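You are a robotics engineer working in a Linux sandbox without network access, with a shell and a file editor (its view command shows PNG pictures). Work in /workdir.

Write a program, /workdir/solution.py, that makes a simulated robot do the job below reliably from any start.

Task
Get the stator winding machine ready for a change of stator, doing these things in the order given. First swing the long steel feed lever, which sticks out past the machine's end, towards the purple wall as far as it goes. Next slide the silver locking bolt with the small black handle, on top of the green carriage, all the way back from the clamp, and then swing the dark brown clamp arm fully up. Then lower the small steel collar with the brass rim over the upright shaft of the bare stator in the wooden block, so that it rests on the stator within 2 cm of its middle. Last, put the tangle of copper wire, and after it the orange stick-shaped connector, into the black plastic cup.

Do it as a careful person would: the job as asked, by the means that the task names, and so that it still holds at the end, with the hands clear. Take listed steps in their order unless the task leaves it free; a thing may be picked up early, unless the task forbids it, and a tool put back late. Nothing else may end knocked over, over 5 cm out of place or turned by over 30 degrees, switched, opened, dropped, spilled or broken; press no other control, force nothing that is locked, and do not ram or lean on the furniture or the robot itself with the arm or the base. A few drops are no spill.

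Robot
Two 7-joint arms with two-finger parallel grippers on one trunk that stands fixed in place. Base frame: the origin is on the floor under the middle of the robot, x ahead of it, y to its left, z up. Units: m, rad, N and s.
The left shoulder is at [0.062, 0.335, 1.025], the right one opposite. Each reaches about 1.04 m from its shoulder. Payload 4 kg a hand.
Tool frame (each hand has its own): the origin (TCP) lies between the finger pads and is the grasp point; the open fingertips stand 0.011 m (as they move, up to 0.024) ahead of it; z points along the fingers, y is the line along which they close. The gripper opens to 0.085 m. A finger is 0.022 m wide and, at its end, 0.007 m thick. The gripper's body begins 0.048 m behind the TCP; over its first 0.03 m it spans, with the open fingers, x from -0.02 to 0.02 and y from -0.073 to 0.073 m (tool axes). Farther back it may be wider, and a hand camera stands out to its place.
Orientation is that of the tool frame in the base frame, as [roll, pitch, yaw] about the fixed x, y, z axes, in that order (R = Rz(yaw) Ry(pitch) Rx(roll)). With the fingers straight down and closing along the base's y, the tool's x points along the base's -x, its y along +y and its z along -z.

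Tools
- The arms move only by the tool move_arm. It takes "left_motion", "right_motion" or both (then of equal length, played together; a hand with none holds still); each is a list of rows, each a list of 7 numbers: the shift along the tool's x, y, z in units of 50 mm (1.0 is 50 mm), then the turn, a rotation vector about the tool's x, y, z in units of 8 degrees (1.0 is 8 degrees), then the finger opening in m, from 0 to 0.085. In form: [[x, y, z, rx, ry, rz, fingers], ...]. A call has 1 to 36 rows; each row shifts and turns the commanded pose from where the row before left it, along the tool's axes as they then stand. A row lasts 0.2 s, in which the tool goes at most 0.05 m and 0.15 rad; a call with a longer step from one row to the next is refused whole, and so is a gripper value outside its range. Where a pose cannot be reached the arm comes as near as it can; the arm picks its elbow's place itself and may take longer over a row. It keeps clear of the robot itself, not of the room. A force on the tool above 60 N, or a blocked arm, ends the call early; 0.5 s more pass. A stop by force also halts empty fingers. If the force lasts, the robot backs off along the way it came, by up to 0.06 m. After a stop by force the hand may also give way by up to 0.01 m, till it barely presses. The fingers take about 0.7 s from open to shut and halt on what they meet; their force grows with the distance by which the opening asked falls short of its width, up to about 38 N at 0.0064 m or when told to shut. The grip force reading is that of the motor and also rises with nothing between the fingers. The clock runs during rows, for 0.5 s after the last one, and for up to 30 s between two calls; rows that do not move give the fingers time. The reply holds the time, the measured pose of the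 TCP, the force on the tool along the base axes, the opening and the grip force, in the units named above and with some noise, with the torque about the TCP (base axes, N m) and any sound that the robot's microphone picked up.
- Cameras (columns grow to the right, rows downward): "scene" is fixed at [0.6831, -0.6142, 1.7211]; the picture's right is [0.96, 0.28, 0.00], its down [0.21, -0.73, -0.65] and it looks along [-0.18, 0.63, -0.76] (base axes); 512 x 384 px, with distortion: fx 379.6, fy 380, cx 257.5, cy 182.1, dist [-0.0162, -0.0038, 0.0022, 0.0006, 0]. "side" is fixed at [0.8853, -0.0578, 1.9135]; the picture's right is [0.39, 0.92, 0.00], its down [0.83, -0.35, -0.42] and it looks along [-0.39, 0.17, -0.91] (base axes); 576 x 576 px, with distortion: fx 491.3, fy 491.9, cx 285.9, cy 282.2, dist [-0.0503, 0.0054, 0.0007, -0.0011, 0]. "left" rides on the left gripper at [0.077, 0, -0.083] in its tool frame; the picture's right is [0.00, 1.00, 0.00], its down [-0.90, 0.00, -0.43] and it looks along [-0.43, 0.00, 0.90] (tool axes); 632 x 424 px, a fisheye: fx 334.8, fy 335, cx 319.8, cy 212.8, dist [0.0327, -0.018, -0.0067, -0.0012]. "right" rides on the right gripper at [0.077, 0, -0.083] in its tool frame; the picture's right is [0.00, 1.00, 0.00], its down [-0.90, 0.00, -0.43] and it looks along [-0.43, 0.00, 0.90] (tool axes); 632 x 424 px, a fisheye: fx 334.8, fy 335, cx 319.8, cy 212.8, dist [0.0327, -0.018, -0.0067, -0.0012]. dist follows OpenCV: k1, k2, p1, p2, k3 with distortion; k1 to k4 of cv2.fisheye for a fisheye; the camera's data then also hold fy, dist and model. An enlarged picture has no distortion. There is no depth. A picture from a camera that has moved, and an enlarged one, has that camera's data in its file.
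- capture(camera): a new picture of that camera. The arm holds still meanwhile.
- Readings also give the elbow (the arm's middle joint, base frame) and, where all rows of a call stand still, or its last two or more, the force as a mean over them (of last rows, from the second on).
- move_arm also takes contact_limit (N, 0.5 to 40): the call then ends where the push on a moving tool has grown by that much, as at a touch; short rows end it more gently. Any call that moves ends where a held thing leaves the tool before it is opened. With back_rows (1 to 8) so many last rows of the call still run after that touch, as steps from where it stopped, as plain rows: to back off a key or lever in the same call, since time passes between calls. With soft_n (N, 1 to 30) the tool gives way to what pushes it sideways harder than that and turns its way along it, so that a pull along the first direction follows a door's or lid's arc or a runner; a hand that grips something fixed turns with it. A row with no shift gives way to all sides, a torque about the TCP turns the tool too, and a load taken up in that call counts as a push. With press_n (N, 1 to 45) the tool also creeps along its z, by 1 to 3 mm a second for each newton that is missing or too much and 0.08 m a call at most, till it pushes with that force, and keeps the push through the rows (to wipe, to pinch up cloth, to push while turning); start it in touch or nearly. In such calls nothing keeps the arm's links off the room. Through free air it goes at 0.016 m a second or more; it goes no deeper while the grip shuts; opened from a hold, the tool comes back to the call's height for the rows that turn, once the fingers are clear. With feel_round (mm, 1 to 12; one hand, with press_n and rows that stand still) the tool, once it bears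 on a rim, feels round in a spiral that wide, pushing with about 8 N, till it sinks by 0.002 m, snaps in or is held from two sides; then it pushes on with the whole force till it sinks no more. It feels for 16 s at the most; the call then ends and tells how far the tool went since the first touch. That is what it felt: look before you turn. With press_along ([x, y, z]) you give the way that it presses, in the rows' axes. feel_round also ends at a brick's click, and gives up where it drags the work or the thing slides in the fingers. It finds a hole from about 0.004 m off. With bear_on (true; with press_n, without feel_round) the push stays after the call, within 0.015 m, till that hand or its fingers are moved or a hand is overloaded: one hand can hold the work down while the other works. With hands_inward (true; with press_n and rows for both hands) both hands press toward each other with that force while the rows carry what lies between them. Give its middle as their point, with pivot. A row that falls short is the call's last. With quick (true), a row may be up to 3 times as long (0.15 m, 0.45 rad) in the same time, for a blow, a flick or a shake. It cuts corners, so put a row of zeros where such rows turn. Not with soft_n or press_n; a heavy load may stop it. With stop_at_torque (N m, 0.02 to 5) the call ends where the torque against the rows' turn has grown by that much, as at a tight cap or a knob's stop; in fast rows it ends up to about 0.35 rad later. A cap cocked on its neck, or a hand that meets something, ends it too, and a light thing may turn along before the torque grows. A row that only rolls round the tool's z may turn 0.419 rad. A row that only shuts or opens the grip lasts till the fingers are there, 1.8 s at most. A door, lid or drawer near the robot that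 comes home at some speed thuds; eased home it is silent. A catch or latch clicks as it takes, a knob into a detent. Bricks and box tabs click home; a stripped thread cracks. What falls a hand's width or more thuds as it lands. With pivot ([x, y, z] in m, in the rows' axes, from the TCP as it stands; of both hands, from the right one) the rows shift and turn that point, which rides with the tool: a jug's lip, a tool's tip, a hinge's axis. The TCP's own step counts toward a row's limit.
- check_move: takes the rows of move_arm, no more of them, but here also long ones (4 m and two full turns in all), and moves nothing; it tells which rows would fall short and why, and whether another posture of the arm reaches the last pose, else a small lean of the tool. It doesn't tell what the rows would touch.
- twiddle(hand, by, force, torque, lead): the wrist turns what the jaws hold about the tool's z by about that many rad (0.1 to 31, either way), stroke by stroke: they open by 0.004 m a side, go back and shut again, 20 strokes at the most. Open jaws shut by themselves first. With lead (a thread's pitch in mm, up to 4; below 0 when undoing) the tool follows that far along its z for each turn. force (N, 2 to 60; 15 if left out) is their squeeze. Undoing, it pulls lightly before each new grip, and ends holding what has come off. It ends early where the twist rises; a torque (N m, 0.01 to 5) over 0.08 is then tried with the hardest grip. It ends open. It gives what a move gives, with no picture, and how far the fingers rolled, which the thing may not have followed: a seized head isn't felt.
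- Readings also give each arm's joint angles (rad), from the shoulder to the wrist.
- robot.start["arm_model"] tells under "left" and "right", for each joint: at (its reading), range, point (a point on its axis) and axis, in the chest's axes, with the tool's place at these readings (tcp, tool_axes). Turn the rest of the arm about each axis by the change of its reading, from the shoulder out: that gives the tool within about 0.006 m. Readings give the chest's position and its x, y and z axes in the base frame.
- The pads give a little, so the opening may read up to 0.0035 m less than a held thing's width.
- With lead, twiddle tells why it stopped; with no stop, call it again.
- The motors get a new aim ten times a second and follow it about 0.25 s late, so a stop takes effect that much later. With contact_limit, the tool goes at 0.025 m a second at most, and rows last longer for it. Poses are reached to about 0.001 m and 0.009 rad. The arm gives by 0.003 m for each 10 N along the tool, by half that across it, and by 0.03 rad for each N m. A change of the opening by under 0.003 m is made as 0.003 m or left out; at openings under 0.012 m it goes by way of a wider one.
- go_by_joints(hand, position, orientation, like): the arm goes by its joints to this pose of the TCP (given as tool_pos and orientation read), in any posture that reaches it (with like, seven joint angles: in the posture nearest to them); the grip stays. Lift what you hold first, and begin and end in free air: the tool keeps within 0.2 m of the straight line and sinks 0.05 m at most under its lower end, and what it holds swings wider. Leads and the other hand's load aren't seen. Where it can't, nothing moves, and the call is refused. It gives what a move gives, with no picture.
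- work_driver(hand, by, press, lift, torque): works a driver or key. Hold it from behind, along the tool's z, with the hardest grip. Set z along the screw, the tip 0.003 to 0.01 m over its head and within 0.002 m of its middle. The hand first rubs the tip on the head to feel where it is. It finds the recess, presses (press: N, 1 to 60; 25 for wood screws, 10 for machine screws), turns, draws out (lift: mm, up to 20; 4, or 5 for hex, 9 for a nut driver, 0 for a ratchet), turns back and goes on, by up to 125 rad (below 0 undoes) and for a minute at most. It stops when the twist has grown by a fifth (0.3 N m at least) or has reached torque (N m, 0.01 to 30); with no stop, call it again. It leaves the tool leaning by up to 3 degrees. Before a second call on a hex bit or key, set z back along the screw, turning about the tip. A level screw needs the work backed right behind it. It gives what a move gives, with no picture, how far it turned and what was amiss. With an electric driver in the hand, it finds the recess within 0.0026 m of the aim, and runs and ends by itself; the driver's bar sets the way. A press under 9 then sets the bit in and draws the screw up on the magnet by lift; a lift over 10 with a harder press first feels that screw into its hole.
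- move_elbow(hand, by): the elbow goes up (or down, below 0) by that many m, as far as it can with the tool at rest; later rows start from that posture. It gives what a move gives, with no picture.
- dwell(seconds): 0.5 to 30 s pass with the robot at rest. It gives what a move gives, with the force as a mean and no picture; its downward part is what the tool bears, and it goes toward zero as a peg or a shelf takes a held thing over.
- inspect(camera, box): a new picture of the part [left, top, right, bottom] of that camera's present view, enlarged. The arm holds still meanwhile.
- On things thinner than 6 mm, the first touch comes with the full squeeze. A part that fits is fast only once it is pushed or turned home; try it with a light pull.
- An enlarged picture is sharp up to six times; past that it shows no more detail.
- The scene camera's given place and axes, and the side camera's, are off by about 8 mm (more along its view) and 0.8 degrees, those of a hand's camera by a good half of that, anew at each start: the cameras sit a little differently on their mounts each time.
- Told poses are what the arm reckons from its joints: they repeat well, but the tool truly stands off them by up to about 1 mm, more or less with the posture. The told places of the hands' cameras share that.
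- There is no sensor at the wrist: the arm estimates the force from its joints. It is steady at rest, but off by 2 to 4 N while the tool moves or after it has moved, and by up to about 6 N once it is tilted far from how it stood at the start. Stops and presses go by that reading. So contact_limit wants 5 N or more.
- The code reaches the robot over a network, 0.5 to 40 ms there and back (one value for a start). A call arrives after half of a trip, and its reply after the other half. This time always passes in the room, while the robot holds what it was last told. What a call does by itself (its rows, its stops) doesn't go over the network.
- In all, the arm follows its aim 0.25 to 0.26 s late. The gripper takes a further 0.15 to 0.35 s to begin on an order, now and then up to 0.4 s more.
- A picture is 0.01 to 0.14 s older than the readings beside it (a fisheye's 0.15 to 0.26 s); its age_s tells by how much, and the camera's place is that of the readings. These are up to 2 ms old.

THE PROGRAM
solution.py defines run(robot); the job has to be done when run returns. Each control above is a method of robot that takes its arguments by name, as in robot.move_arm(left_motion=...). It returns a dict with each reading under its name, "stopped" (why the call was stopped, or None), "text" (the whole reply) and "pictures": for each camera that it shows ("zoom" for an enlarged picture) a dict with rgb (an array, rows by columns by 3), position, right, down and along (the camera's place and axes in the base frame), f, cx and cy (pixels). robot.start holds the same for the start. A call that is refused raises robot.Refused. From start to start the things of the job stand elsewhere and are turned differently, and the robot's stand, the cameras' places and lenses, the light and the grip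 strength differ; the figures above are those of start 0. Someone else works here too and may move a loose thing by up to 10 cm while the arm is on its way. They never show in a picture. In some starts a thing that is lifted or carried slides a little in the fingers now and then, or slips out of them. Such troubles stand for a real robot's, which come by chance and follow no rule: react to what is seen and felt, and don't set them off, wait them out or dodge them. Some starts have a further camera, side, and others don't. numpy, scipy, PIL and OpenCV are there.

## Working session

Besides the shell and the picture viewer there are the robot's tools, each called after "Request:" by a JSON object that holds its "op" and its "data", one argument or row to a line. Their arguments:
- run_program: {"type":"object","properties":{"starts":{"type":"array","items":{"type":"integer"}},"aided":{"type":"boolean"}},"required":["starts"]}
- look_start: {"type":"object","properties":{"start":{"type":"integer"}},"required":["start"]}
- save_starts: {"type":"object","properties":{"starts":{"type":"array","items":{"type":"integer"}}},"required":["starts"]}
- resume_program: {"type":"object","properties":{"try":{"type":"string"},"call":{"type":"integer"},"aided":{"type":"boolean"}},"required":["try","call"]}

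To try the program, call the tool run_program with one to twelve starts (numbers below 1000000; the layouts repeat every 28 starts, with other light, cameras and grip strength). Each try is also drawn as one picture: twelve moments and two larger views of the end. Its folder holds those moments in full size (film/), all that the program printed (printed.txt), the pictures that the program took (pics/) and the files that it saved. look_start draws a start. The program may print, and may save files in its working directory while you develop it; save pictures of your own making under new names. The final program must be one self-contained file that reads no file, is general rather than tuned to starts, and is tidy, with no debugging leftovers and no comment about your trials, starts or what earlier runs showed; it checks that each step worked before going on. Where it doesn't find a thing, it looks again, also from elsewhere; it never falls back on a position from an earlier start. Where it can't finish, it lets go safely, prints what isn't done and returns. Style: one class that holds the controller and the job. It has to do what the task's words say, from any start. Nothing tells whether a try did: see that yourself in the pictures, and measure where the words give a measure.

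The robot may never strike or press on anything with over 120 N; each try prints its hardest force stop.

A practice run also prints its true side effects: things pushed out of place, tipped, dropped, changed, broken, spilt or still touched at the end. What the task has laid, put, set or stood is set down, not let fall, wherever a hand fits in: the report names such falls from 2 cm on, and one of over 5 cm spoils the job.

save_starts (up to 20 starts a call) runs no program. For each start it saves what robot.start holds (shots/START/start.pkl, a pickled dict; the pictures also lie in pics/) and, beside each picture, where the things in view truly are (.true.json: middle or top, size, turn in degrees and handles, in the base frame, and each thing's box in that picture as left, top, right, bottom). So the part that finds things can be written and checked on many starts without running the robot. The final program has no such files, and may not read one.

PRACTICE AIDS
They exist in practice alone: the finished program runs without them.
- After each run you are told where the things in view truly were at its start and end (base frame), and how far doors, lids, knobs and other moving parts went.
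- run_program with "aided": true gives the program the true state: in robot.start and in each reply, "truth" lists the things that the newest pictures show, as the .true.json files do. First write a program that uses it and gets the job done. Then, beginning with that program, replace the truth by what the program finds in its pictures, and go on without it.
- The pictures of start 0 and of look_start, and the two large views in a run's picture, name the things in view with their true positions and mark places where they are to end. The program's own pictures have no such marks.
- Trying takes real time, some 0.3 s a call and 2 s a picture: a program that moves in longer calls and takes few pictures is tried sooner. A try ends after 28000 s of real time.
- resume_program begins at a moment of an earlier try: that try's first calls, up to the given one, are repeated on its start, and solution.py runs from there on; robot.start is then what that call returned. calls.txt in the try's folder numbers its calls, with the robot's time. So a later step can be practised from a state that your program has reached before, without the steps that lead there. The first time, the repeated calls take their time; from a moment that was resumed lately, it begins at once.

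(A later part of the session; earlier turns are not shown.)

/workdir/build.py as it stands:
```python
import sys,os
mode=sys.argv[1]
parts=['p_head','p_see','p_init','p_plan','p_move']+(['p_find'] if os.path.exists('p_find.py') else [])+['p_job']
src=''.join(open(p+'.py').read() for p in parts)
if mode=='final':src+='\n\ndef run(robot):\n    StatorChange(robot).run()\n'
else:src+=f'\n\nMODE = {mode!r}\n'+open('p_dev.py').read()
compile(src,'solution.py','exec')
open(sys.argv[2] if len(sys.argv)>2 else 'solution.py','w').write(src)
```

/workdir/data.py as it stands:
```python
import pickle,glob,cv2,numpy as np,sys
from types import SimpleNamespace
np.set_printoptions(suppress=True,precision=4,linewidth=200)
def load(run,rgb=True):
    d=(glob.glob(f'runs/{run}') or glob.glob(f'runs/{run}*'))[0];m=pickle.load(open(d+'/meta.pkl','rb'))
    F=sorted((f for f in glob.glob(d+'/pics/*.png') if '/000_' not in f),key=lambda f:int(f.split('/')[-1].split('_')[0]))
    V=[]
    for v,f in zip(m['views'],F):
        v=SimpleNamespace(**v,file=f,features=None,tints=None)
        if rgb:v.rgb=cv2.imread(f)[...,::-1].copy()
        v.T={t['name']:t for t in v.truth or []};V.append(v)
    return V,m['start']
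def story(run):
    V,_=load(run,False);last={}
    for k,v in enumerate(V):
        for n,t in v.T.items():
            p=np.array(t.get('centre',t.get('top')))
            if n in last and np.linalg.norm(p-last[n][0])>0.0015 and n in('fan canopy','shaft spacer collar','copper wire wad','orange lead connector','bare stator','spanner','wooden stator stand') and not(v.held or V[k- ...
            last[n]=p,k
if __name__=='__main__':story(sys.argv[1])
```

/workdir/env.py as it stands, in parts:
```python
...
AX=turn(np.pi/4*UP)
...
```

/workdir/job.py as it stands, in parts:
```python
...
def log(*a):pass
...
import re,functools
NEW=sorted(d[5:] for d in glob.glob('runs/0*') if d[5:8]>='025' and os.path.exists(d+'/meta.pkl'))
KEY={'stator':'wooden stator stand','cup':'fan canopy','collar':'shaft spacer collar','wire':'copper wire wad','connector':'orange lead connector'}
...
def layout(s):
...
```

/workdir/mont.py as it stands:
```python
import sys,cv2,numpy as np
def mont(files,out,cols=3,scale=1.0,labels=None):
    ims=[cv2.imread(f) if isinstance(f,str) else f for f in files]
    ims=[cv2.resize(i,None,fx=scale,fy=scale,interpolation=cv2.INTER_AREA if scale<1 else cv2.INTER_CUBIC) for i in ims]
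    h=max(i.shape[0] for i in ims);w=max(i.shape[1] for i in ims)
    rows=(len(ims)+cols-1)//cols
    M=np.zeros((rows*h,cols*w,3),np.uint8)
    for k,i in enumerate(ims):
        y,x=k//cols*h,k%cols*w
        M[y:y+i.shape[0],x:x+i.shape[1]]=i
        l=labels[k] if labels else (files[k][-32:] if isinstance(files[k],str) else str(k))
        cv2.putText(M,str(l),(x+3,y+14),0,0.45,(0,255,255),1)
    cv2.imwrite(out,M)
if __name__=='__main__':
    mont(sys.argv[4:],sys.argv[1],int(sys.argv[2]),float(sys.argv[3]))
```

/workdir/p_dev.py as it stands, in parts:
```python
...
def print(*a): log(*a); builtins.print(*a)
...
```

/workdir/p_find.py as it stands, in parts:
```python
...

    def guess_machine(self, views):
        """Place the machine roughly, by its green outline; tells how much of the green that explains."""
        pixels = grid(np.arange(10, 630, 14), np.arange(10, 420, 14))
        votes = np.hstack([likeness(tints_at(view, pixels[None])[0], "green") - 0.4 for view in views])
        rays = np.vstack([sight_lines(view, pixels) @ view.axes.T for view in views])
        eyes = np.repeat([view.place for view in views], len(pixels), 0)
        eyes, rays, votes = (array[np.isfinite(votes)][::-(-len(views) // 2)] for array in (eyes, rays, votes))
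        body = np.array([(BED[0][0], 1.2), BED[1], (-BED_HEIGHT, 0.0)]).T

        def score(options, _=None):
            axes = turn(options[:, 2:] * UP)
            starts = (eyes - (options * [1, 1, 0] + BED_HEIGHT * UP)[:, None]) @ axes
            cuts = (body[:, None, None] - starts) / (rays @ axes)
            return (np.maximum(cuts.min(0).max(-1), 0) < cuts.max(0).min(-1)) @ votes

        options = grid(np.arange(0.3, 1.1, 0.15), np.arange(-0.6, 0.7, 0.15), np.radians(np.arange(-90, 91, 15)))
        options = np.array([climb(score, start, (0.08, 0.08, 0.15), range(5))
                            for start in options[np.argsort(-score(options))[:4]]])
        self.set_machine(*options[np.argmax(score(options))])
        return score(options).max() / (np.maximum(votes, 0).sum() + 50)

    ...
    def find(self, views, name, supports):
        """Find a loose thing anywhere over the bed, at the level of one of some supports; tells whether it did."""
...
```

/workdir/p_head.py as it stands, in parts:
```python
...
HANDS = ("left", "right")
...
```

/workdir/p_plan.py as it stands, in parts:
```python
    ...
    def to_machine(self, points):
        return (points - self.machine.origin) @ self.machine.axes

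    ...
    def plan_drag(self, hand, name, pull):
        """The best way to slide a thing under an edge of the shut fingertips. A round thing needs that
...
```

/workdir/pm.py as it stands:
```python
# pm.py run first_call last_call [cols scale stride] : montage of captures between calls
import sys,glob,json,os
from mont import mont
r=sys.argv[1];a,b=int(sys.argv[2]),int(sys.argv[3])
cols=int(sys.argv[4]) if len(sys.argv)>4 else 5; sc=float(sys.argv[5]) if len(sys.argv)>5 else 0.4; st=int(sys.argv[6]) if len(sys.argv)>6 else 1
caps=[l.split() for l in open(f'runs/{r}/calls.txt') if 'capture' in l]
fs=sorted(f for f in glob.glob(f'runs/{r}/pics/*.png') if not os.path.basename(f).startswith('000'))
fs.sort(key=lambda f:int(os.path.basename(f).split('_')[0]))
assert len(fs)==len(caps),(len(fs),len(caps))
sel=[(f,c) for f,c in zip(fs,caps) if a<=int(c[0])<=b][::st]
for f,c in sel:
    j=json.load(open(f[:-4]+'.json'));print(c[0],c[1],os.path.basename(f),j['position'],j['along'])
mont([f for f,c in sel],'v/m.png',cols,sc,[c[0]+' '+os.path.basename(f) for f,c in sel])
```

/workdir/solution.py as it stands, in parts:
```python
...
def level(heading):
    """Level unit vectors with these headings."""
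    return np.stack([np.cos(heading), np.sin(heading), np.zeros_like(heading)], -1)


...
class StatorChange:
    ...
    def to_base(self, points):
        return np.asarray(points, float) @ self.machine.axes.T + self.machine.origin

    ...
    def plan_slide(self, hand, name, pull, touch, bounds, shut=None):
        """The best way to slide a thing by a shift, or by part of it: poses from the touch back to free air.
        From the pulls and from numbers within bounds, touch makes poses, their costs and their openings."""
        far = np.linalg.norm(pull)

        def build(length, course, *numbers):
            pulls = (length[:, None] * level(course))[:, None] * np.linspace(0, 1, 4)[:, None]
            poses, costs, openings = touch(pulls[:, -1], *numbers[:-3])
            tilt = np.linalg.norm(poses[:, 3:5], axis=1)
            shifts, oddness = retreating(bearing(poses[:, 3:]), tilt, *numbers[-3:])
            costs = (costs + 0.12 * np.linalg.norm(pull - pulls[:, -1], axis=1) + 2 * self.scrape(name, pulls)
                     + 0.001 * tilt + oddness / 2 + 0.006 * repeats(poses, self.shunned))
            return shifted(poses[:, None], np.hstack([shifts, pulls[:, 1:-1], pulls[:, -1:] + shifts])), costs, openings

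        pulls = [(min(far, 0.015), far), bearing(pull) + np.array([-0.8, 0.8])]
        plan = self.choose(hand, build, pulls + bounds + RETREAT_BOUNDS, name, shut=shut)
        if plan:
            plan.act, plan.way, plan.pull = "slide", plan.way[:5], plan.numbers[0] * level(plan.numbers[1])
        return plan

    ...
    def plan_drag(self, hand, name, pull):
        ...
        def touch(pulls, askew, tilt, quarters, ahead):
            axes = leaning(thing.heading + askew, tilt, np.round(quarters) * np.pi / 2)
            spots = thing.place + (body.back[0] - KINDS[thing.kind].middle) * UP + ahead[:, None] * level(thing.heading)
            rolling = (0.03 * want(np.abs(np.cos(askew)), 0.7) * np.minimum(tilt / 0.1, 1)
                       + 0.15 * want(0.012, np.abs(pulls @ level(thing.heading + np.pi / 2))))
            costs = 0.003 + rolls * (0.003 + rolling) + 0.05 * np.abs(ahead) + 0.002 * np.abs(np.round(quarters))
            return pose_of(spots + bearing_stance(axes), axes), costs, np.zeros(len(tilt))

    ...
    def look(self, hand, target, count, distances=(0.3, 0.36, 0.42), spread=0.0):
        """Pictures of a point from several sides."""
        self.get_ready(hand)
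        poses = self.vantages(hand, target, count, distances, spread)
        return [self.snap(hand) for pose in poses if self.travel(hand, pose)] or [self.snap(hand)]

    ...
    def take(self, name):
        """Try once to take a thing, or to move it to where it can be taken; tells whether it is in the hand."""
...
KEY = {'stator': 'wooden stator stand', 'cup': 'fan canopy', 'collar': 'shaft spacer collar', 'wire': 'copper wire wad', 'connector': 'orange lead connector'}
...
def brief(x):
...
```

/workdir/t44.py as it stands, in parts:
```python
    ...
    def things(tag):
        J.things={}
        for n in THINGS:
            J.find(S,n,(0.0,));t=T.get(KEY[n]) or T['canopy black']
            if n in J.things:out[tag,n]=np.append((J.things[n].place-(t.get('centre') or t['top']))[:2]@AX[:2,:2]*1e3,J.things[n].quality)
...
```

```bash
cd /workdir; grep -v "snap\|fit_thing" $(ls -d runs/052*)/log.txt | sed 's/ q\[[^]]*\]//' | cut -c1-170 | head -90; cat cov_f.txt
```

```text
  [1] t390 l n13 [0.592, -0.0684, 1.016] F[0.4, 0.3, -1.1] o0.0257 g0.0   
  [4] t393 l n5 [0.5312, -0.0627, 0.9959] F[1.4, -1.9, 0.4] o0.0257 g0.0   
  [7] t396 l n8 [0.4879, -0.0732, 0.9585] F[1.7, -2.5, 0.2] o0.0257 g0.0   
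  [10] t400 l n12 [0.6143, -0.0619, 1.0152] F[-1.3, -1.2, 1.9] o0.0257 g0.0   
* find connector True <c[ 0.6617 -0.0784  0.8565] h222 q0.69> TRUE [0.671, -0.069, 0.856] yaw-45.0 tilt90 err[-9.3 -9.4  0.5] 
  [13] t407 l n21 [0.5721, -0.1035, 0.9157] F[-0.2, -1.7, 1.3] o0.0257 g0.0   
  [16] t410 l n9 [0.5488, -0.1325, 0.9521] F[-0.1, -2.8, 1.1] o0.0257 g0.1   
  [19] t416 l n7 [0.5183, -0.0726, 0.9188] F[-0.5, -4.0, 0.1] o0.0257 g0.1   
* find connector True <c[ 0.6611 -0.0786  0.8565] h224 q0.86> TRUE [0.671, -0.069, 0.856] yaw-45.0 tilt90 err[-9.9 -9.6  0.5] 
* plan_take connector <left [0.632, -0.094, 0.886, 1.013, 0.086, 0.085] o0.000 gap7.0 c27.7 slide [-0.0199 -0.0023  0.    ]>   
  [22] t439 l n30 [0.4851, 0.4827, 1.2058] F[1.3, -2.2, 0.3] o0.0257 g0.1   
  [23] t440 l n3 [0.4851, 0.4825, 1.2058] F[1.3, -2.0, 0.4] o0.0285 g0.0   
  [24] t446 l n22 [0.6117, -0.096, 0.9652] F[0.2, -2.8, 0.9] o0.0285 g0.1   
* watch connector True   
  [27] t448 l n3 [0.6116, -0.0959, 0.9649] F[0.4, -2.5, 1.6] o0.0 g27.5   
  [28] t451 l n2 [0.6155, -0.0951, 0.9102] F[0.2, -1.5, 2.1] o0.0 g27.6   
* watch connector True   
  [31] t453 l n2 [0.6326, -0.0927, 0.885] F[-0.4, -1.8, -1.2] o0.0 g27.5   
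  [32] t454 l n1 [0.6323, -0.0927, 0.8801] F[1.6, -3.0, -0.6] o0.0 g27.6   
  [33] t455 l n1 [0.6323, -0.0927, 0.878] F[1.4, -2.1, -0.3] o0.0 g27.7   
  [34] t457 l n6 [0.6125, -0.0953, 0.8779] F[1.1, -2.8, 0.5] o0.0 g27.4   
  [35] t458 l n3 [0.6118, -0.0949, 0.8778] F[1.2, -2.3, 0.1] o0.0 g27.0   
* slide  None   
  [36] t460 l n8 [0.5933, -0.0975, 0.9652] F[1.2, -2.4, 0.5] o0.0 g27.5   
* take connector False   
  [37] t461 l n3 [0.5175, -0.1016, 0.957] F[-0.2, -2.5, 1.0] o0.0 g27.7   
  [40] t465 l n9 [0.5211, -0.1062, 0.9597] F[1.4, -2.3, 0.0] o0.0 g27.1   
  [43] t469 l n14 [0.6165, -0.0598, 1.015] F[-1.2, -1.3, -0.6] o0.0 g27.6   
  [46] t474 l n18 [0.651, 0.0193, 1.0635] F[0.2, -0.8, -0.3] o0.0 g27.4   
* find connector False  TRUE [0.673, -0.068, 0.856] yaw-42.0 tilt90 
* find connector False  TRUE [0.673, -0.068, 0.856] yaw-42.0 tilt90 
  [49] t484 l n22 [0.4906, 0.4849, 1.2062] F[0.9, -2.8, 1.0] o0.0 g26.9   
  [50] t488 r n16 [0.4735, -0.0716, 1.0129] F[0.6, -0.7, -0.2] o0.0499 g0.0   
  [53] t492 r n15 [0.5639, -0.116, 0.9942] F[-0.6, -1.5, -0.3] o0.0499 g0.0   
  [56] t495 r n7 [0.5186, -0.0721, 0.9606] F[0.8, -1.4, -2.0] o0.0499 g0.1   
  [59] t501 r n19 [0.5941, -0.2172, 0.9233] F[-0.5, 0.4, -3.0] o0.0499 g0.0   
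* find connector False  TRUE [0.673, -0.068, 0.856] yaw-42.0 tilt90 
* find connector False  TRUE [0.673, -0.068, 0.856] yaw-42.0 tilt90 
  [62] t514 r n26 [0.4976, -0.4506, 1.2047] F[0.7, 0.7, -0.3] o0.0499 g0.1   
REFUSED go_by_joints it found no way there; nothing moved
  [63] t518 l n22 [0.5603, -0.0904, 0.997] F[0.6, -1.3, 1.5] o0.0 g27.6   
  [66] t522 l n8 [0.5426, -0.1543, 0.9599] F[0.4, -2.3, -2.3] o0.0 g27.2   
  [69] t524 l n6 [0.5185, -0.1021, 0.9577] F[-0.4, -3.0, -0.6] o0.0 g27.1   
  [72] t528 l n9 [0.5205, -0.1068, 0.9589] F[0.2, -2.6, 0.2] o0.0 g27.2   
* find connector True <c[ 0.6792 -0.0592  0.8565] h48 q1.04> TRUE [0.673, -0.068, 0.856] yaw-42.0 tilt90 err[6.2 8.8 0.5] 
  [75] t546 r n0 [0.4974, -0.4514, 1.2049] F[-1.8, -1.9, -0.2] o0.0499 g0.1   
  [76] t551 l n23 [0.4888, 0.4833, 1.2065] F[-1.2, -2.2, 1.3] o0.0 g27.7   
  [77] t556 l n20 [0.6446, -0.0555, 1.0106] F[-0.1, -2.9, -0.7] o0.0 g27.1   
  [80] t558 l n3 [0.6496, -0.0473, 1.0103] F[0.4, -2.0, -2.0] o0.0 g27.4   
  [83] t562 l n11 [0.5672, -0.1113, 0.9532] F[-1.1, -1.5, 0.4] o0.0 g26.7   
* find connector True <c[ 0.6789 -0.0598  0.8565] h48 q1.09> TRUE [0.673, -0.068, 0.856] yaw-42.0 tilt90 err[5.9 8.2 0.5] 
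* plan_take connector <left [0.649, -0.088, 0.879, 0.931, 0.76, -0.886] o0.000 gap1.0 c38.1 slide [-0.0374 -0.0173  0.    ]>   
  [86] t595 l n3 [0.5675, -0.1109, 0.9537] F[-1.4, -1.7, 0.6] o0.0279 g0.1   
  [87] t598 l n7 [0.6181, -0.1139, 0.9487] F[-2.1, -4.0, 0.8] o0.0279 g0.1   
* watch connector True   
  [90] t600 l n3 [0.6179, -0.114, 0.9488] F[-2.1, -3.9, 0.8] o0.0 g27.2   
  [91] t604 l n2 [0.6299, -0.1035, 0.8982] F[0.4, -2.4, -0.5] o0.0 g27.3   
* watch connector True   
  [94] t606 l n2 [0.6495, -0.0883, 0.8797] F[-2.8, -5.2, 3.2] o0.0 g26.9   
  [95] t608 l n1 [0.6496, -0.0883, 0.8796] F[-3.0, -4.8, 2.8] o0.0 g27.1 stopped in row 1 (left hand): the force on the tool changed by as much as w  
  [96] t608 l n1 [0.6497, -0.0884, 0.8796] F[-2.6, -4.8, 4.2] o0.0 g27.6   
  [97] t611 l n11 [0.6125, -0.1061, 0.8778] F[-1.9, -3.9, 0.2] o0.0 g27.5   
  [98] t612 l n3 [0.6125, -0.1061, 0.8778] F[-1.7, -3.7, 0.0] o0.0 g27.2   
* slide  None   
  [99] t614 l n8 [0.5789, -0.1326, 0.9494] F[0.3, -2.7, 0.9] o0.0 g27.9   
* take connector False   
  [100] t616 l n8 [0.543, -0.1513, 0.9587] F[1.1, -1.4, 0.5] o0.0 g26.9   
  [103] t619 l n6 [0.5187, -0.0977, 0.9571] F[-0.4, -3.7, 0.8] o0.0 g27.5   
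  [106] t623 l n10 [0.6222, -0.0511, 1.0162] F[-0.4, -1.3, -0.3] o0.0 g27.4   
  [109] t628 l n21 [0.6422, -0.0446, 1.0166] F[-0.3, -3.4, 2.3] o0.0 g27.0   
* find connector True <c[ 0.6729 -0.0641  0.8565] h50 q0.86> TRUE [0.669, -0.069, 0.856] yaw-39.0 tilt90 err[3.9 4.9 0.5] 
  [112] t636 l n25 [0.5842, -0.0923, 0.9169] F[0.5, -3.1, 1.3] o0.0 g27.5   
  [115] t639 l n9 [0.5856, -0.1084, 0.9097] F[0.5, -1.3, -0.5] o0.0 g27.9   
  [118] t643 l n14 [0.6442, -0.0513, 1.0101] F[-1.1, -1.1, 1.1] o0.0 g27.3   
* find connector True <c[ 0.675  -0.0612  0.8565] h51 q1.14> TRUE [0.669, -0.069, 0.856] yaw-39.0 tilt90 err[6.  7.8 0.5] 
* plan_take connector <left [0.645, -0.089, 0.879, 1.007, 0.656, -0.993] o0.000 gap2.1 c36.4 slide [-0.0187 -0.0037  0.    ]>   
  [121] t676 l n3 [0.6442, -0.0512, 1.0102] F[-1.2, -1.4, 1.2] o0.0279 g0.1   
  [122] t681 l n21 [0.6205, -0.1041, 0.9349] F[1.6, -3.1, 0.8] o0.0279 g0.0   
* watch connector True   
  [125] t684 l n3 [0.6206, -0.1039, 0.9351] F[1.6, -3.1, 0.8] o0.0 g27.9   
  [126] t686 l n2 [0.6197, -0.1053, 0.8805] F[0.6, -6.2, 0.4] o0.0 g27.2   
* watch connector True   
  [129] t689 l n2 [0.645, -0.0882, 0.8792] F[-1.7, -3.5, 0.6] o0.0 g27.4   
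  [130] t690 l n1 [0.6448, -0.0886, 0.877] F[-1.0, -2.6, 1.7] o0.0 g26.8 stopped in row 1 (left hand): the force on the tool changed by as much as w  
  [131] t691 l n1 [0.6445, -0.0889, 0.8767] F[-2.0, -2.2, 3.6] o0.0 g27.3   
  [132] t692 l n5 [0.6263, -0.0917, 0.8752] F[-0.2, -4.2, 1.4] o0.0 g27.2   
  [133] t694 l n3 [0.6265, -0.0916, 0.8754] F[-0.3, -4.2, 1.4] o0.0 g28.1   
* slide  None   
  [134] t696 l n8 [0.6009, -0.1075, 0.9354] F[-0.6, -4.8, -0.9] o0.0 g27.1   
* take connector False   
3 [0.188 0.149] 100 slide right c16.0 gap7.0 o0.000 pull[-0.01  -0.011] tilt0.61 14
7 [0.103 0.175] 55 slide left c18.5 gap7.0 o0.000 pull[-0.001 -0.028] tilt0.27 11
25 [0.117 0.16 ] 262 lift left c5.8 gap7.0 o0.047 pull[0. 0.] tilt0.08 2
25 [0.186 0.136] 107 lift right c14.3 gap1.9 o0.044 pull[0. 0.] tilt0.57 11
25 [0.14  0.134] 31 lift left c12.5 gap1.5 o0.045 pull[0. 0.] tilt0.31 14
21 [0.103 0.12 ] 110 slide right c21.1 gap6.4 o0.000 pull[0.013 0.007] tilt0.24 8
10 [0.067 0.102] 247 None 12
3 [0.083 0.135] 305 lift left c21.1 gap0.1 o0.047 pull[0. 0.] tilt0.15 8
2 [0.186 0.104] 61 slide left c17.8 gap7.0 o0.000 pull[-0.015  0.001] tilt0.87 7
5 [0.159 0.231] 92 slide left c23.1 gap7.0 o0.000 pull[-0.004 -0.023] tilt0.08 9
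14 [0.161 0.119] 114 lift right c12.9 gap2.8 o0.044 pull[0. 0.] tilt0.28 7
20 [0.15  0.096] 64 lift left c9.2 gap4.3 o0.047 pull[0. 0.] tilt0.80 2
5 [0.224 0.243] 261 push left c31.6 gap7.0 o0.000 pull[-0.015  0.002] tilt0.49 51
6 [0.113 0.129] 86 slide left c21.4 gap7.0 o0.000 pull[ 0.015 -0.003] tilt0.58 8
16 [0.185 0.104] 116 None 32
2 [0.128 0.143] 327 slide left c61.3 gap7.0 o0.000 pull[-0.007  0.019] tilt0.20 45
25 [0.075 0.173] 12 slide left c16.7 gap7.0 o0.000 pull[0.087 0.013] tilt0.00 12
10 [0.17  0.143] 85 lift left c15.6 gap2.0 o0.046 pull[0. 0.] tilt0.17 9
26 [0.088 0.135] 49 lift left c6.5 gap6.0 o0.047 pull[0. 0.] tilt0.03 3
7 [0.111 0.143] 327 push left c46.6 gap7.0 o0.000 pull[-0.013  0.008] tilt0.42 47
10 [0.176 0.097] 69 slide left c15.4 gap7.0 o0.000 pull[-0.007  0.015] tilt0.91 7
7 [0.157 0.079] 77 slide left c18.0 gap6.9 o0.000 pull[-0.003  0.02 ] tilt0.77 10
13 [0.185 0.13 ] 288 slide left c31.6 gap7.0 o0.000 pull[-0.022  0.028] tilt0.83 7
24 [0.163 0.146] 356 slide right c18.2 gap7.0 o0.000 pull[-0.016  0.013] tilt0.65 9
25 [0.114 0.161] 177 slide left c17.7 gap7.0 o0.000 pull[0.077 0.003] tilt0.37 9
25 [0.175 0.168] 302 slide right c20.4 gap7.0 o0.000 pull[-0.009  0.038] tilt0.48 11
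23 [0.214 0.221] 99 slide left c19.9 gap7.0 o0.000 pull[0.009 0.019] tilt0.08 10
23 [0.107 0.154] 338 slide right c32.5 gap7.0 o0.000 pull[-0.001  0.01 ] tilt0.23 8
26 [0.148 0.166] 5 lift left c5.8 gap7.0 o0.046 pull[0. 0.] tilt0.08 2
4 [0.117 0.16 ] 245 slide left c18.6 gap7.0 o0.000 pull[0.017 0.007] tilt0.40 9
```

```bash
cd /workdir && grep "plan_take\|find conn" $(ls -d runs/052*)/log.txt | tail -5 | cut -c1-170; cat > t57.py <<'E'
from job import *
import time,sys,inspect
np.set_printoptions(suppress=True,precision=3,linewidth=200)
def show(p):
    if not p:return None
    return f"{p.act} {p.hand} c{p.cost*1e3:.1f} gap{p.gap*1e3:.1f} o{p.opening:.3f} pull{p.pull@J.machine.axes} at{J.to_machine(p.way[0,:3])} lean{p.way[0,3:]} {p.numbers[2:6]}"
J=layout(93);name='connector';J.things.pop('collar')
J.things[name]=SimpleNamespace(kind=name,place=np.array([0.671+0.0032,-0.069+0.0032,0.8565]),heading=np.radians(45))
orig=J.plan_slide
for q in [(0,0),(1,1),(-1,-1)]:
    J.plan_slide=lambda hand,name,pull,touch,bounds:orig(hand,name,pull,touch,[bounds[0],bounds[1],q,bounds[3]])
    for h in HANDS:print(q,show(J.plan_drag(h,name,np.array([-0.05,0.01,0])@J.machine.axes.T)))
E
OMP_NUM_THREADS=1 python3 t57.py; python3 pm.py 052_start93 85 135 4 0.5 >/dev/null
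```

```text
* find connector True <c[ 0.6643 -0.0701  0.8565] h235 q0.86> TRUE [0.668, -0.066, 0.856] yaw-36.0 tilt90 err[-3.7 -4.1  0.5] 
* plan_take connector <left [0.639, -0.093, 0.881, 0.939, 0.519, -1.066] o0.000 gap7.0 c27.9 slide [-0.0269 -0.0172  0.    ]>   
* find connector True <c[ 0.6596 -0.0765  0.8565] h235 q0.65> TRUE [0.667, -0.065, 0.856] yaw-34.0 tilt90 err[ -7.4 -11.5   0.5] 
* find connector True <c[ 0.6669 -0.0656  0.8565] h236 q0.96> TRUE [0.667, -0.065, 0.856] yaw-34.0 tilt90 err[-0.1 -0.6  0.5] 
* plan_take connector <left [0.638, -0.091, 0.88, 1.054, 0.447, -1.17] o0.000 gap6.1 c29.0 slide [-0.0313 -0.0252  0.    ]>   
(0, 0) slide left c15.9 gap3.5 o0.000 pull[-0.05  0.01  0.  ] at[-0.061  0.05   0.03 ] lean[1.248 0.516 0.392] [-0.393  1.35   0.    -0.021]
(0, 0) slide right c23.8 gap1.8 o0.000 pull[-0.012  0.011  0.   ] at[-0.059  0.053  0.03 ] lean[1.321 0.276 0.206] [-0.58   1.35   0.    -0.021]
(1, 1) slide left c15.8 gap4.5 o0.000 pull[-0.05  0.01  0.  ] at[-0.06   0.046  0.029] lean[ 0.969  0.649 -0.981] [-0.195  1.166  1.    -0.021]
(1, 1) slide right c19.4 gap3.8 o0.000 pull[-0.038  0.005  0.   ] at[-0.06   0.045  0.03 ] lean[ 0.926  0.651 -0.958] [-0.173  1.132  1.    -0.021]
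(-1, -1) None
(-1, -1) slide right c19.7 gap3.2 o0.000 pull[-0.042  0.005  0.   ] at[-0.059  0.045  0.031] lean[0.897 0.646 2.195] [-0.161  1.106 -1.    -0.021]Traceback (most recent call last):
  File "/workdir/pm.py", line 9, in <module>
    assert len(fs)==len(caps),(len(fs),len(caps))
           ^^^^^^^^^^^^^^^^^^
AssertionError: (52, 92)
```

View /workdir/v/m.png

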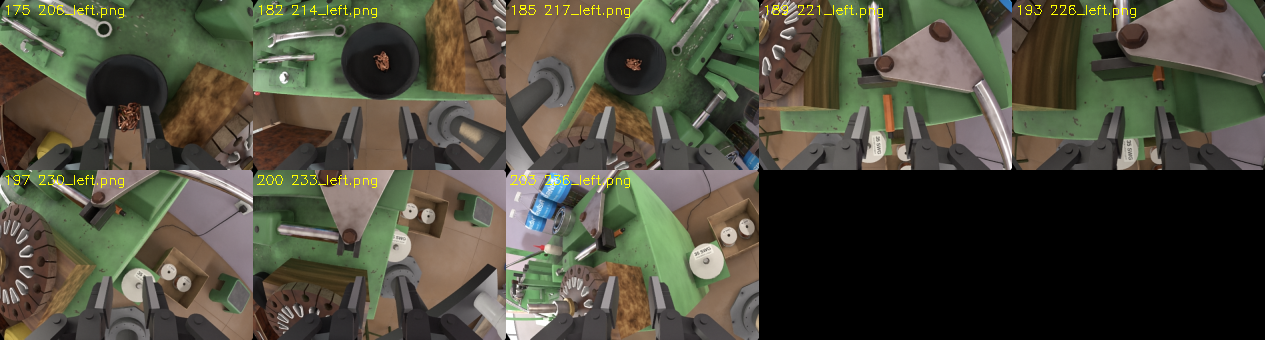

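```bash
cd /workdir && python3 res2.py 048_start93 "trial(job)" >/dev/null && cat >> solution.py <<'E'

def trial(job):
    job.things.pop('collar'); job.things.pop('wire'); name = 'connector'
    orig = job.plan_slide
    def truth():
        job.look('left', job.to_base([-0.05, 0.045, 0.01]), 1, (0.2,), 0.015)
        t = job.robot.truth[KEY[name]]; h = np.radians(t['yaw'] + 90)
        job.things[name] = SimpleNamespace(kind=name, place=np.array([*t['centre'][:2], 0.8565]) + 0.0045 * level(h), heading=h)
        builtins.print(job.to_machine(job.things[name].place), t['yaw'])
    for q in [(0, 0), (1, 1), (0, 0)]:
        truth()
        job.plan_slide = lambda hand, name, pull, touch, bounds: orig(hand, name, pull, touch, [bounds[0], bounds[1], q, bounds[3]])
        plan = job.plan_drag('left', name, np.array([-0.02, 0.003, 0]) @ job.machine.axes.T)
        builtins.print(q, brief(plan))
        job.plan_take = lambda name: plan
        job.take(name)
    truth()
E
```

```text
(no output)
```

Request:
{"op": "resume_program", "data": {
  "try": "048_start93",
  "call": 194,
  "aided": true
}}

```text
start 93: the program ran to its end; ended at 466 s after 55 calls; force stops 0; side effects: none; picture: runs/053_start93/film.png
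truly, at the start (base frame, m): feed lever middle [0.6, -0.107, 0.932], turned to 56.0 degrees (shut 0.0, open 56.0); clamp locking bolt middle [0.876, 0.23, 1.04], slid to 0.055 (shut 0.0, open 0.055); shaft clamp middle [0.914, 0.279, 1.025], turned to -0.0 degrees (shut 0.0, open 115.0); shaft spacer collar middle [0.73, 0.165, 0.865], turned -45.0 degrees; bare stator middle [0.578, 0.07, 0.981], turned -45.0 degrees; copper wire wad middle [0.72, 0.282, 0.855], turned -45.0 degrees; canopy black top [0.667, 0.193, 0.854], turned -45.0 degrees; orange lead connector middle [0.609, -0.096, 0.856], turned -45.0 degrees; wooden stator stand middle [0.578, 0.07, 0.9], turned 45.0 degrees
truly, at the end (base frame, m): feed lever middle [0.673, -0.193, 0.932], turned to 0.0 degrees (shut 0.0, open 56.0); clamp locking bolt middle [0.788, 0.142, 1.04], slid to 0.0 (shut 0.0, open 0.055); shaft clamp middle [0.828, 0.193, 1.045], turned to 115.0 degrees (shut 0.0, open 115.0); shaft spacer collar middle [0.578, 0.07, 0.993], turned -50.0 degrees; bare stator middle [0.578, 0.07, 0.981], turned -45.0 degrees; copper wire wad middle [0.664, 0.192, 0.859], turned -15.0 degrees; canopy black top [0.667, 0.193, 0.854], turned -45.0 degrees; orange lead connector middle [0.666, -0.071, 0.856], turned -40.0 degrees
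truly, parts that move: feed lever turns from 0 (shut) to 56 (open) degrees: 56 at the start, -0 to 56 on the way, 0 at the end; clamp locking bolt slides from 0 (shut) to 55 (open) mm: 55 at the start, 0 to 55 on the way, 0 at the end; shaft clamp turns from 0 (shut) to 115 (open) degrees: -0 at the start, -0 to 115 on the way, 115 at the end; stator slide slides from 0 (shut) to 70 (open) mm: -0 at the start, -0 to -0 on the way, 0 at the end
origin [ 0.718 -0.081  0.85 ]
[-0.0202  0.0417  0.0065] -45.0
(0, 0) <left [0.64, -0.089, 0.88, 1.243, 0.526, 0.4] o0.000 gap3.6 c15.1 slide [-0.0161 -0.012   0.    ]>
[-0.021   0.0425  0.0065] -44.0
(1, 1) <left [0.642, -0.092, 0.88, 0.962, 0.647, -0.978] o0.000 gap5.0 c14.8 slide [-0.0155 -0.0113  0.    ]>
[-0.0238  0.0441  0.0065] -42.0
(0, 0) <left [0.636, -0.088, 0.88, 1.293, 0.387, 0.291] o0.000 gap2.8 c15.7 slide [-0.0159 -0.0117  0.    ]>
[-0.0252  0.0442  0.0065] -40.0
```

```bash
cd /workdir; grep -v "snap\|fit_thing" $(ls -d runs/053*)/log.txt | sed 's/ q\[[^]]*\]//' | cut -c1-150 | head -50; python3 mont.py v/m.png 4 0.5 $(ls runs/053*/pics/*left.png | sort -t/ -k4 -n | tail -12)
```

```text
  [1] t389 l n5 [0.5628, -0.1249, 0.9145] F[-1.2, -2.6, -1.1] o0.0257 g0.0   
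  [4] t392 l n3 [0.5629, -0.125, 0.9146] F[-1.4, -2.3, -1.1] o0.0285 g0.0   
  [5] t394 l n5 [0.61, -0.1023, 0.94] F[-1.4, -2.7, 0.9] o0.0285 g0.1   
* watch connector True   
  [8] t397 l n3 [0.61, -0.1022, 0.9399] F[-1.2, -2.6, 0.7] o0.0 g27.3   
  [9] t399 l n2 [0.6124, -0.1006, 0.8842] F[-0.5, -1.9, 1.2] o0.0 g27.3   
* watch connector True   
  [12] t402 l n2 [0.6403, -0.088, 0.8796] F[0.0, -3.7, 0.4] o0.0 g27.6   
  [13] t403 l n1 [0.6402, -0.0882, 0.8791] F[-0.8, -3.2, 0.1] o0.0 g27.5 stopped in row 1 (left hand): the force on the tool changed by as much as w  
  [14] t404 l n1 [0.6402, -0.0887, 0.8789] F[-0.9, -3.1, 2.8] o0.0 g24.7   
  [15] t406 l n6 [0.6237, -0.1011, 0.8779] F[0.4, -0.9, 0.3] o0.0 g27.4   
  [16] t407 l n3 [0.6239, -0.1006, 0.8777] F[0.3, -1.4, 0.4] o0.0 g27.7   
* slide  None   
  [17] t409 l n9 [0.5936, -0.1144, 0.94] F[-1.4, -5.6, 0.3] o0.0 g27.5   
* take connector False   
  [18] t411 l n6 [0.5552, -0.1006, 0.9132] F[0.6, -4.2, 0.2] o0.0 g26.8   
  [21] t415 l n3 [0.5555, -0.1004, 0.9135] F[0.4, -4.4, 0.7] o0.0279 g0.0   
  [22] t418 l n13 [0.6203, -0.1066, 0.9468] F[-2.1, -3.4, -0.3] o0.0279 g0.1   
* watch connector True   
  [25] t420 l n3 [0.6202, -0.1069, 0.9465] F[-2.2, -3.1, -0.3] o0.0 g27.1   
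  [26] t423 l n2 [0.6201, -0.1072, 0.8907] F[0.4, -2.6, -0.2] o0.0 g27.3   
* watch connector True   
  [29] t426 l n2 [0.6412, -0.0918, 0.8792] F[-0.7, -5.0, 0.2] o0.0 g27.5   
  [30] t427 l n1 [0.6413, -0.0922, 0.8776] F[-1.2, -3.9, 5.1] o0.0 g27.1   
  [31] t427 l n1 [0.6413, -0.0922, 0.8776] F[-1.6, -3.4, 6.4] o0.0 g27.2   
  [32] t429 l n5 [0.6265, -0.103, 0.8726] F[0.1, -2.8, 3.1] o0.0 g26.9   
  [33] t430 l n3 [0.6265, -0.103, 0.8726] F[-0.7, -3.2, 3.0] o0.0 g26.8   
* slide  None   
  [34] t432 l n9 [0.6049, -0.1178, 0.9436] F[-2.2, -2.3, -0.8] o0.0 g27.3   
* take connector False   
  [35] t436 l n13 [0.5549, -0.1005, 0.9135] F[0.1, -3.2, -0.3] o0.0 g27.2   
  [38] t440 l n3 [0.5553, -0.1003, 0.9136] F[0.4, -2.9, -0.3] o0.0279 g0.0   
  [39] t442 l n6 [0.6079, -0.0969, 0.9449] F[0.1, -4.2, 1.4] o0.0279 g0.1   
* watch connector True   
  [42] t445 l n3 [0.6078, -0.097, 0.945] F[0.1, -4.0, 1.3] o0.0 g27.6   
  [43] t448 l n2 [0.6088, -0.0973, 0.8926] F[-1.5, -3.2, 2.3] o0.0 g26.9   
* watch connector True   
  [46] t451 l n2 [0.6354, -0.0874, 0.8793] F[-0.8, -2.7, 1.4] o0.0 g27.6   
  [47] t452 l n1 [0.6358, -0.0879, 0.8793] F[-0.8, -3.0, 2.1] o0.0 g27.3 stopped in row 1 (left hand): the force on the tool changed by as much as w  
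  [48] t453 l n1 [0.6362, -0.0881, 0.8791] F[-1.0, -2.6, 4.6] o0.0 g23.9   
  [49] t454 l n5 [0.6196, -0.0998, 0.8776] F[0.0, -3.8, 0.1] o0.0 g27.5   
  [50] t455 l n3 [0.6197, -0.0997, 0.8776] F[-0.2, -3.9, 0.1] o0.0 g27.4   
* slide  None   
  [51] t458 l n9 [0.5905, -0.1085, 0.9458] F[0.8, -3.2, 0.1] o0.0 g27.3   
* take connector False   
  [52] t460 l n6 [0.5548, -0.1013, 0.9132] F[0.4, -1.8, 0.7] o0.0 g27.3   
  [55] t466 l n24 [0.4867, 0.4846, 1.2039] F[-0.3, -1.3, -1.2] o0.0 g27.4   
cpu 4.16501944
```

```bash
cd /workdir && cat > t58.py <<'E'
from job import *
np.set_printoptions(suppress=True,precision=3,linewidth=200)
n=0
for d in sorted(glob.glob('runs/0*')):
    if not os.path.exists(d+'/meta.pkl') or not os.path.exists(d+'/log.txt'):continue
    L=open(d+'/log.txt').read()
    if 'guess_machine' not in L:continue
    try:m=pickle.load(open(d+'/meta.pkl','rb'))
    except Exception:continue
    if 'machine' not in m or m['machine'].get('origin') is None:continue
    n+=1;o=m['machine']['origin']
    for name in ('connector','collar','wire','cup'):
        P=[(np.array(eval(a)),y) for a,y in re.findall(rf'\* (?:find|confirm) {name} .*TRUE (\[[^\]]*\]) yaw(\S+)',L)]
        first=L.find(f'grasp {name}');
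        pre=[(np.array(eval(x[1])),x[2]) for x in re.finditer(rf'\* (?:find|confirm) {name} .*TRUE (\[[^\]]*\]) yaw(\S+)',L)]
        for (a,y0),(b,y) in zip(pre,pre[1:]):
            if np.linalg.norm(a-b)>0.003:
                q=(b-o)@AX
                if np.linalg.norm(a-b)>0.024 and not(name in('connector','wire') and np.linalg.norm(q[:2]-[0.157,0.23])<0.07):print(d,name,((a-o)@AX)[:2],'->',q,y0,y)
                break
print(n)
E
python3 t58.py
```

```text
runs/025_start10 wire [0.258 0.254] -> [0.228 0.254 0.005] -45.0 -44.0
runs/026_start14 collar [0.174 0.165] -> [0.13  0.128 0.015] -45.0 -31.0
runs/026_start16 connector [-0.089  0.067] -> [ 0.27   0.791 -0.844] -45.0 -5.0
runs/027_start17 connector [-0.088  0.067] -> [0.007 0.057 0.006] -45.0 -45.0
runs/027_start22 collar [0.187 0.166] -> [0.158 0.107 0.015] -45.0 -38.0
runs/029_start44 connector [-0.086  0.068] -> [-0.456  0.09  -0.839] -45.0 130.0
runs/029_start44 collar [0.125 0.149] -> [0.172 0.11  0.015] 46.0 51.0
runs/029_start46 collar [0.174 0.166] -> [0.151 0.114 0.015] -45.0 -53.0
runs/029_start47 connector [-0.086  0.062] -> [0.001 0.035 0.006] -45.0 -45.0
runs/029_start48 connector [-0.087  0.066] -> [-0.004  0.092  0.006] -45.0 -45.0
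runs/037_start61 collar [0.178 0.169] -> [0.194 0.11  0.014] -45.0 -98.0
runs/045_start81 collar [0.144 0.179] -> [0.105 0.133 0.015] -45.0 -18.0
runs/045_start90 collar [0.181 0.166] -> [0.11  0.122 0.015] -45.0 -38.0
61
```

```bash
cd /workdir && python3 res2.py 048_start93 "trial(job)" >/dev/null && sed -i 's/+ 0.15 \* want(0.012, np.abs(pulls @ level(thing.heading + np.pi \/ 2))))/)/; s/bearing(pull) + np.array(\[-0.8, 0.8\])/bearing(pull) + np.array([-0.2, 0.2])/' solution.py && cat >> solution.py <<'E'

def trial(job):
    job.things.pop('collar'); job.things.pop('wire'); name = 'connector'
    orig = job.plan_slide
    def truth():
        job.look('left', job.to_base([-0.05, 0.045, 0.01]), 1, (0.2,), 0.015)
        t = job.robot.truth[KEY[name]]; h = np.radians(t['yaw'] + 90)
        job.things[name] = SimpleNamespace(kind=name, place=np.array([*t['centre'][:2], 0.8565]) + 0.0045 * level(h), heading=h)
        builtins.print(job.to_machine(job.things[name].place), t['yaw'])
    for q in [(1, 1), (0, 0), (-1, 1)]:
        truth()
        job.plan_slide = lambda hand, name, pull, touch, bounds: orig(hand, name, pull, touch, [bounds[0], bounds[1], q, bounds[3]])
        plan = job.plan_drag('left', name, 0.025 * level(job.things[name].heading + np.pi / 2))
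        builtins.print(q, brief(plan))
        if plan:
            job.plan_take = lambda name: plan
            job.take(name)
    truth()
E
```

```text
(no output)
```

Request:
{"op": "resume_program", "data": {
  "try": "048_start93",
  "call": 194,
  "aided": true
}}

```text
start 93: the program ran to its end; ended at 468 s after 55 calls; force stops 0; side effects: none; picture: runs/054_start93/film.png
truly, at the start (base frame, m): feed lever middle [0.6, -0.107, 0.932], turned to 56.0 degrees (shut 0.0, open 56.0); clamp locking bolt middle [0.876, 0.23, 1.04], slid to 0.055 (shut 0.0, open 0.055); shaft clamp middle [0.914, 0.279, 1.025], turned to -0.0 degrees (shut 0.0, open 115.0); shaft spacer collar middle [0.73, 0.165, 0.865], turned -45.0 degrees; bare stator middle [0.578, 0.07, 0.981], turned -45.0 degrees; copper wire wad middle [0.72, 0.282, 0.855], turned -45.0 degrees; canopy black top [0.667, 0.193, 0.854], turned -45.0 degrees; orange lead connector middle [0.609, -0.096, 0.856], turned -45.0 degrees; wooden stator stand middle [0.578, 0.07, 0.9], turned 45.0 degrees
truly, at the end (base frame, m): feed lever middle [0.673, -0.193, 0.932], turned to -0.0 degrees (shut 0.0, open 56.0); clamp locking bolt middle [0.788, 0.142, 1.04], slid to 0.0 (shut 0.0, open 0.055); shaft clamp middle [0.828, 0.193, 1.045], turned to 115.0 degrees (shut 0.0, open 115.0); shaft spacer collar middle [0.578, 0.07, 0.993], turned -50.0 degrees; bare stator middle [0.578, 0.07, 0.981], turned -45.0 degrees; copper wire wad middle [0.664, 0.192, 0.859], turned -15.0 degrees; canopy black top [0.667, 0.193, 0.854], turned -45.0 degrees; orange lead connector middle [0.659, -0.06, 0.856], turned -38.0 degrees
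truly, parts that move: feed lever turns from 0 (shut) to 56 (open) degrees: 56 at the start, -0 to 56 on the way, -0 at the end; clamp locking bolt slides from 0 (shut) to 55 (open) mm: 55 at the start, 0 to 55 on the way, 0 at the end; shaft clamp turns from 0 (shut) to 115 (open) degrees: -0 at the start, -0 to 115 on the way, 115 at the end; stator slide slides from 0 (shut) to 70 (open) mm: -0 at the start, -0 to -0 on the way, -0 at the end
origin [ 0.718 -0.081  0.85 ]
[-0.0202  0.0417  0.0065] -45.0
(1, 1) <left [0.643, -0.092, 0.879, 0.965, 0.654, -0.975] o0.000 gap4.6 c15.2 slide [-0.0177  0.0176  0.    ]>
[-0.0231  0.0607  0.0065] -37.0
(0, 0) <left [0.629, -0.084, 0.88, 1.074, 0.817, 0.65] o0.000 gap2.5 c16.1 slide [-0.0199  0.0151  0.    ]>
[-0.0327  0.0687  0.0065] 143.0
(-1, 1) <left [0.623, -0.08, 0.885, 0.697, 0.489, -0.958] o0.000 gap7.0 c12.1 slide [ 0.0136 -0.0133  0.    ]>
[-0.0224  0.0571  0.0065] -38.0
```

```bash
cd /workdir; grep -v "snap\|fit_thing" $(ls -d runs/054*)/log.txt | sed 's/ q\[[^]]*\]//' | cut -c1-150 | grep -B5 "slide"; python3 mont.py v/m.png 3 0.66 $(ls runs/054*/pics/*left.png | sort -t/ -k4 -n | tail -9)
```

```text
  [12] t404 l n2 [0.6439, -0.0918, 0.8797] F[0.0, -3.0, 0.2] o0.0 g27.6   
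  [13] t405 l n1 [0.643, -0.0913, 0.8777] F[-1.5, -2.2, 5.1] o0.0 g27.7   
  [14] t405 l n1 [0.6433, -0.0916, 0.8777] F[-2.5, -1.6, 7.1] o0.0 g28.1   
  [15] t407 l n7 [0.6263, -0.0742, 0.8775] F[0.4, -2.6, 6.9] o0.0 g27.4   
  [16] t408 l n3 [0.6263, -0.0743, 0.8775] F[0.5, -2.6, 6.9] o0.0 g27.7   
* slide  None   
--
  [29] t428 l n2 [0.6299, -0.084, 0.8791] F[-1.8, -3.0, 1.1] o0.0 g27.3   
  [30] t429 l n1 [0.6297, -0.0843, 0.8791] F[-1.6, -3.4, 1.4] o0.0 g23.7 stopped in row 1 (left hand): the force on the tool changed by as much as w  
  [31] t430 l n1 [0.6297, -0.0844, 0.879] F[-2.1, -3.1, 3.5] o0.0 g23.6   
  [32] t432 l n7 [0.6099, -0.0686, 0.8768] F[-1.3, -4.2, 0.7] o0.0 g27.3   
  [33] t433 l n3 [0.6099, -0.0688, 0.877] F[-1.4, -4.4, 0.9] o0.0 g27.2   
* slide  None   
--
  [46] t453 l n2 [0.6226, -0.0787, 0.885] F[-1.9, -2.4, 0.0] o0.0 g27.6   
  [47] t454 l n1 [0.6221, -0.0799, 0.8805] F[-2.6, -2.7, 2.4] o0.0 g27.3   
  [48] t454 l n1 [0.622, -0.0801, 0.8804] F[-2.6, -2.7, 3.3] o0.0 g27.3   
  [49] t456 l n5 [0.6366, -0.0945, 0.8804] F[0.0, -3.2, 2.9] o0.0 g26.9   
  [50] t457 l n3 [0.6366, -0.0946, 0.8803] F[0.0, -3.1, 2.4] o0.0 g27.4   
* slide  None   
```

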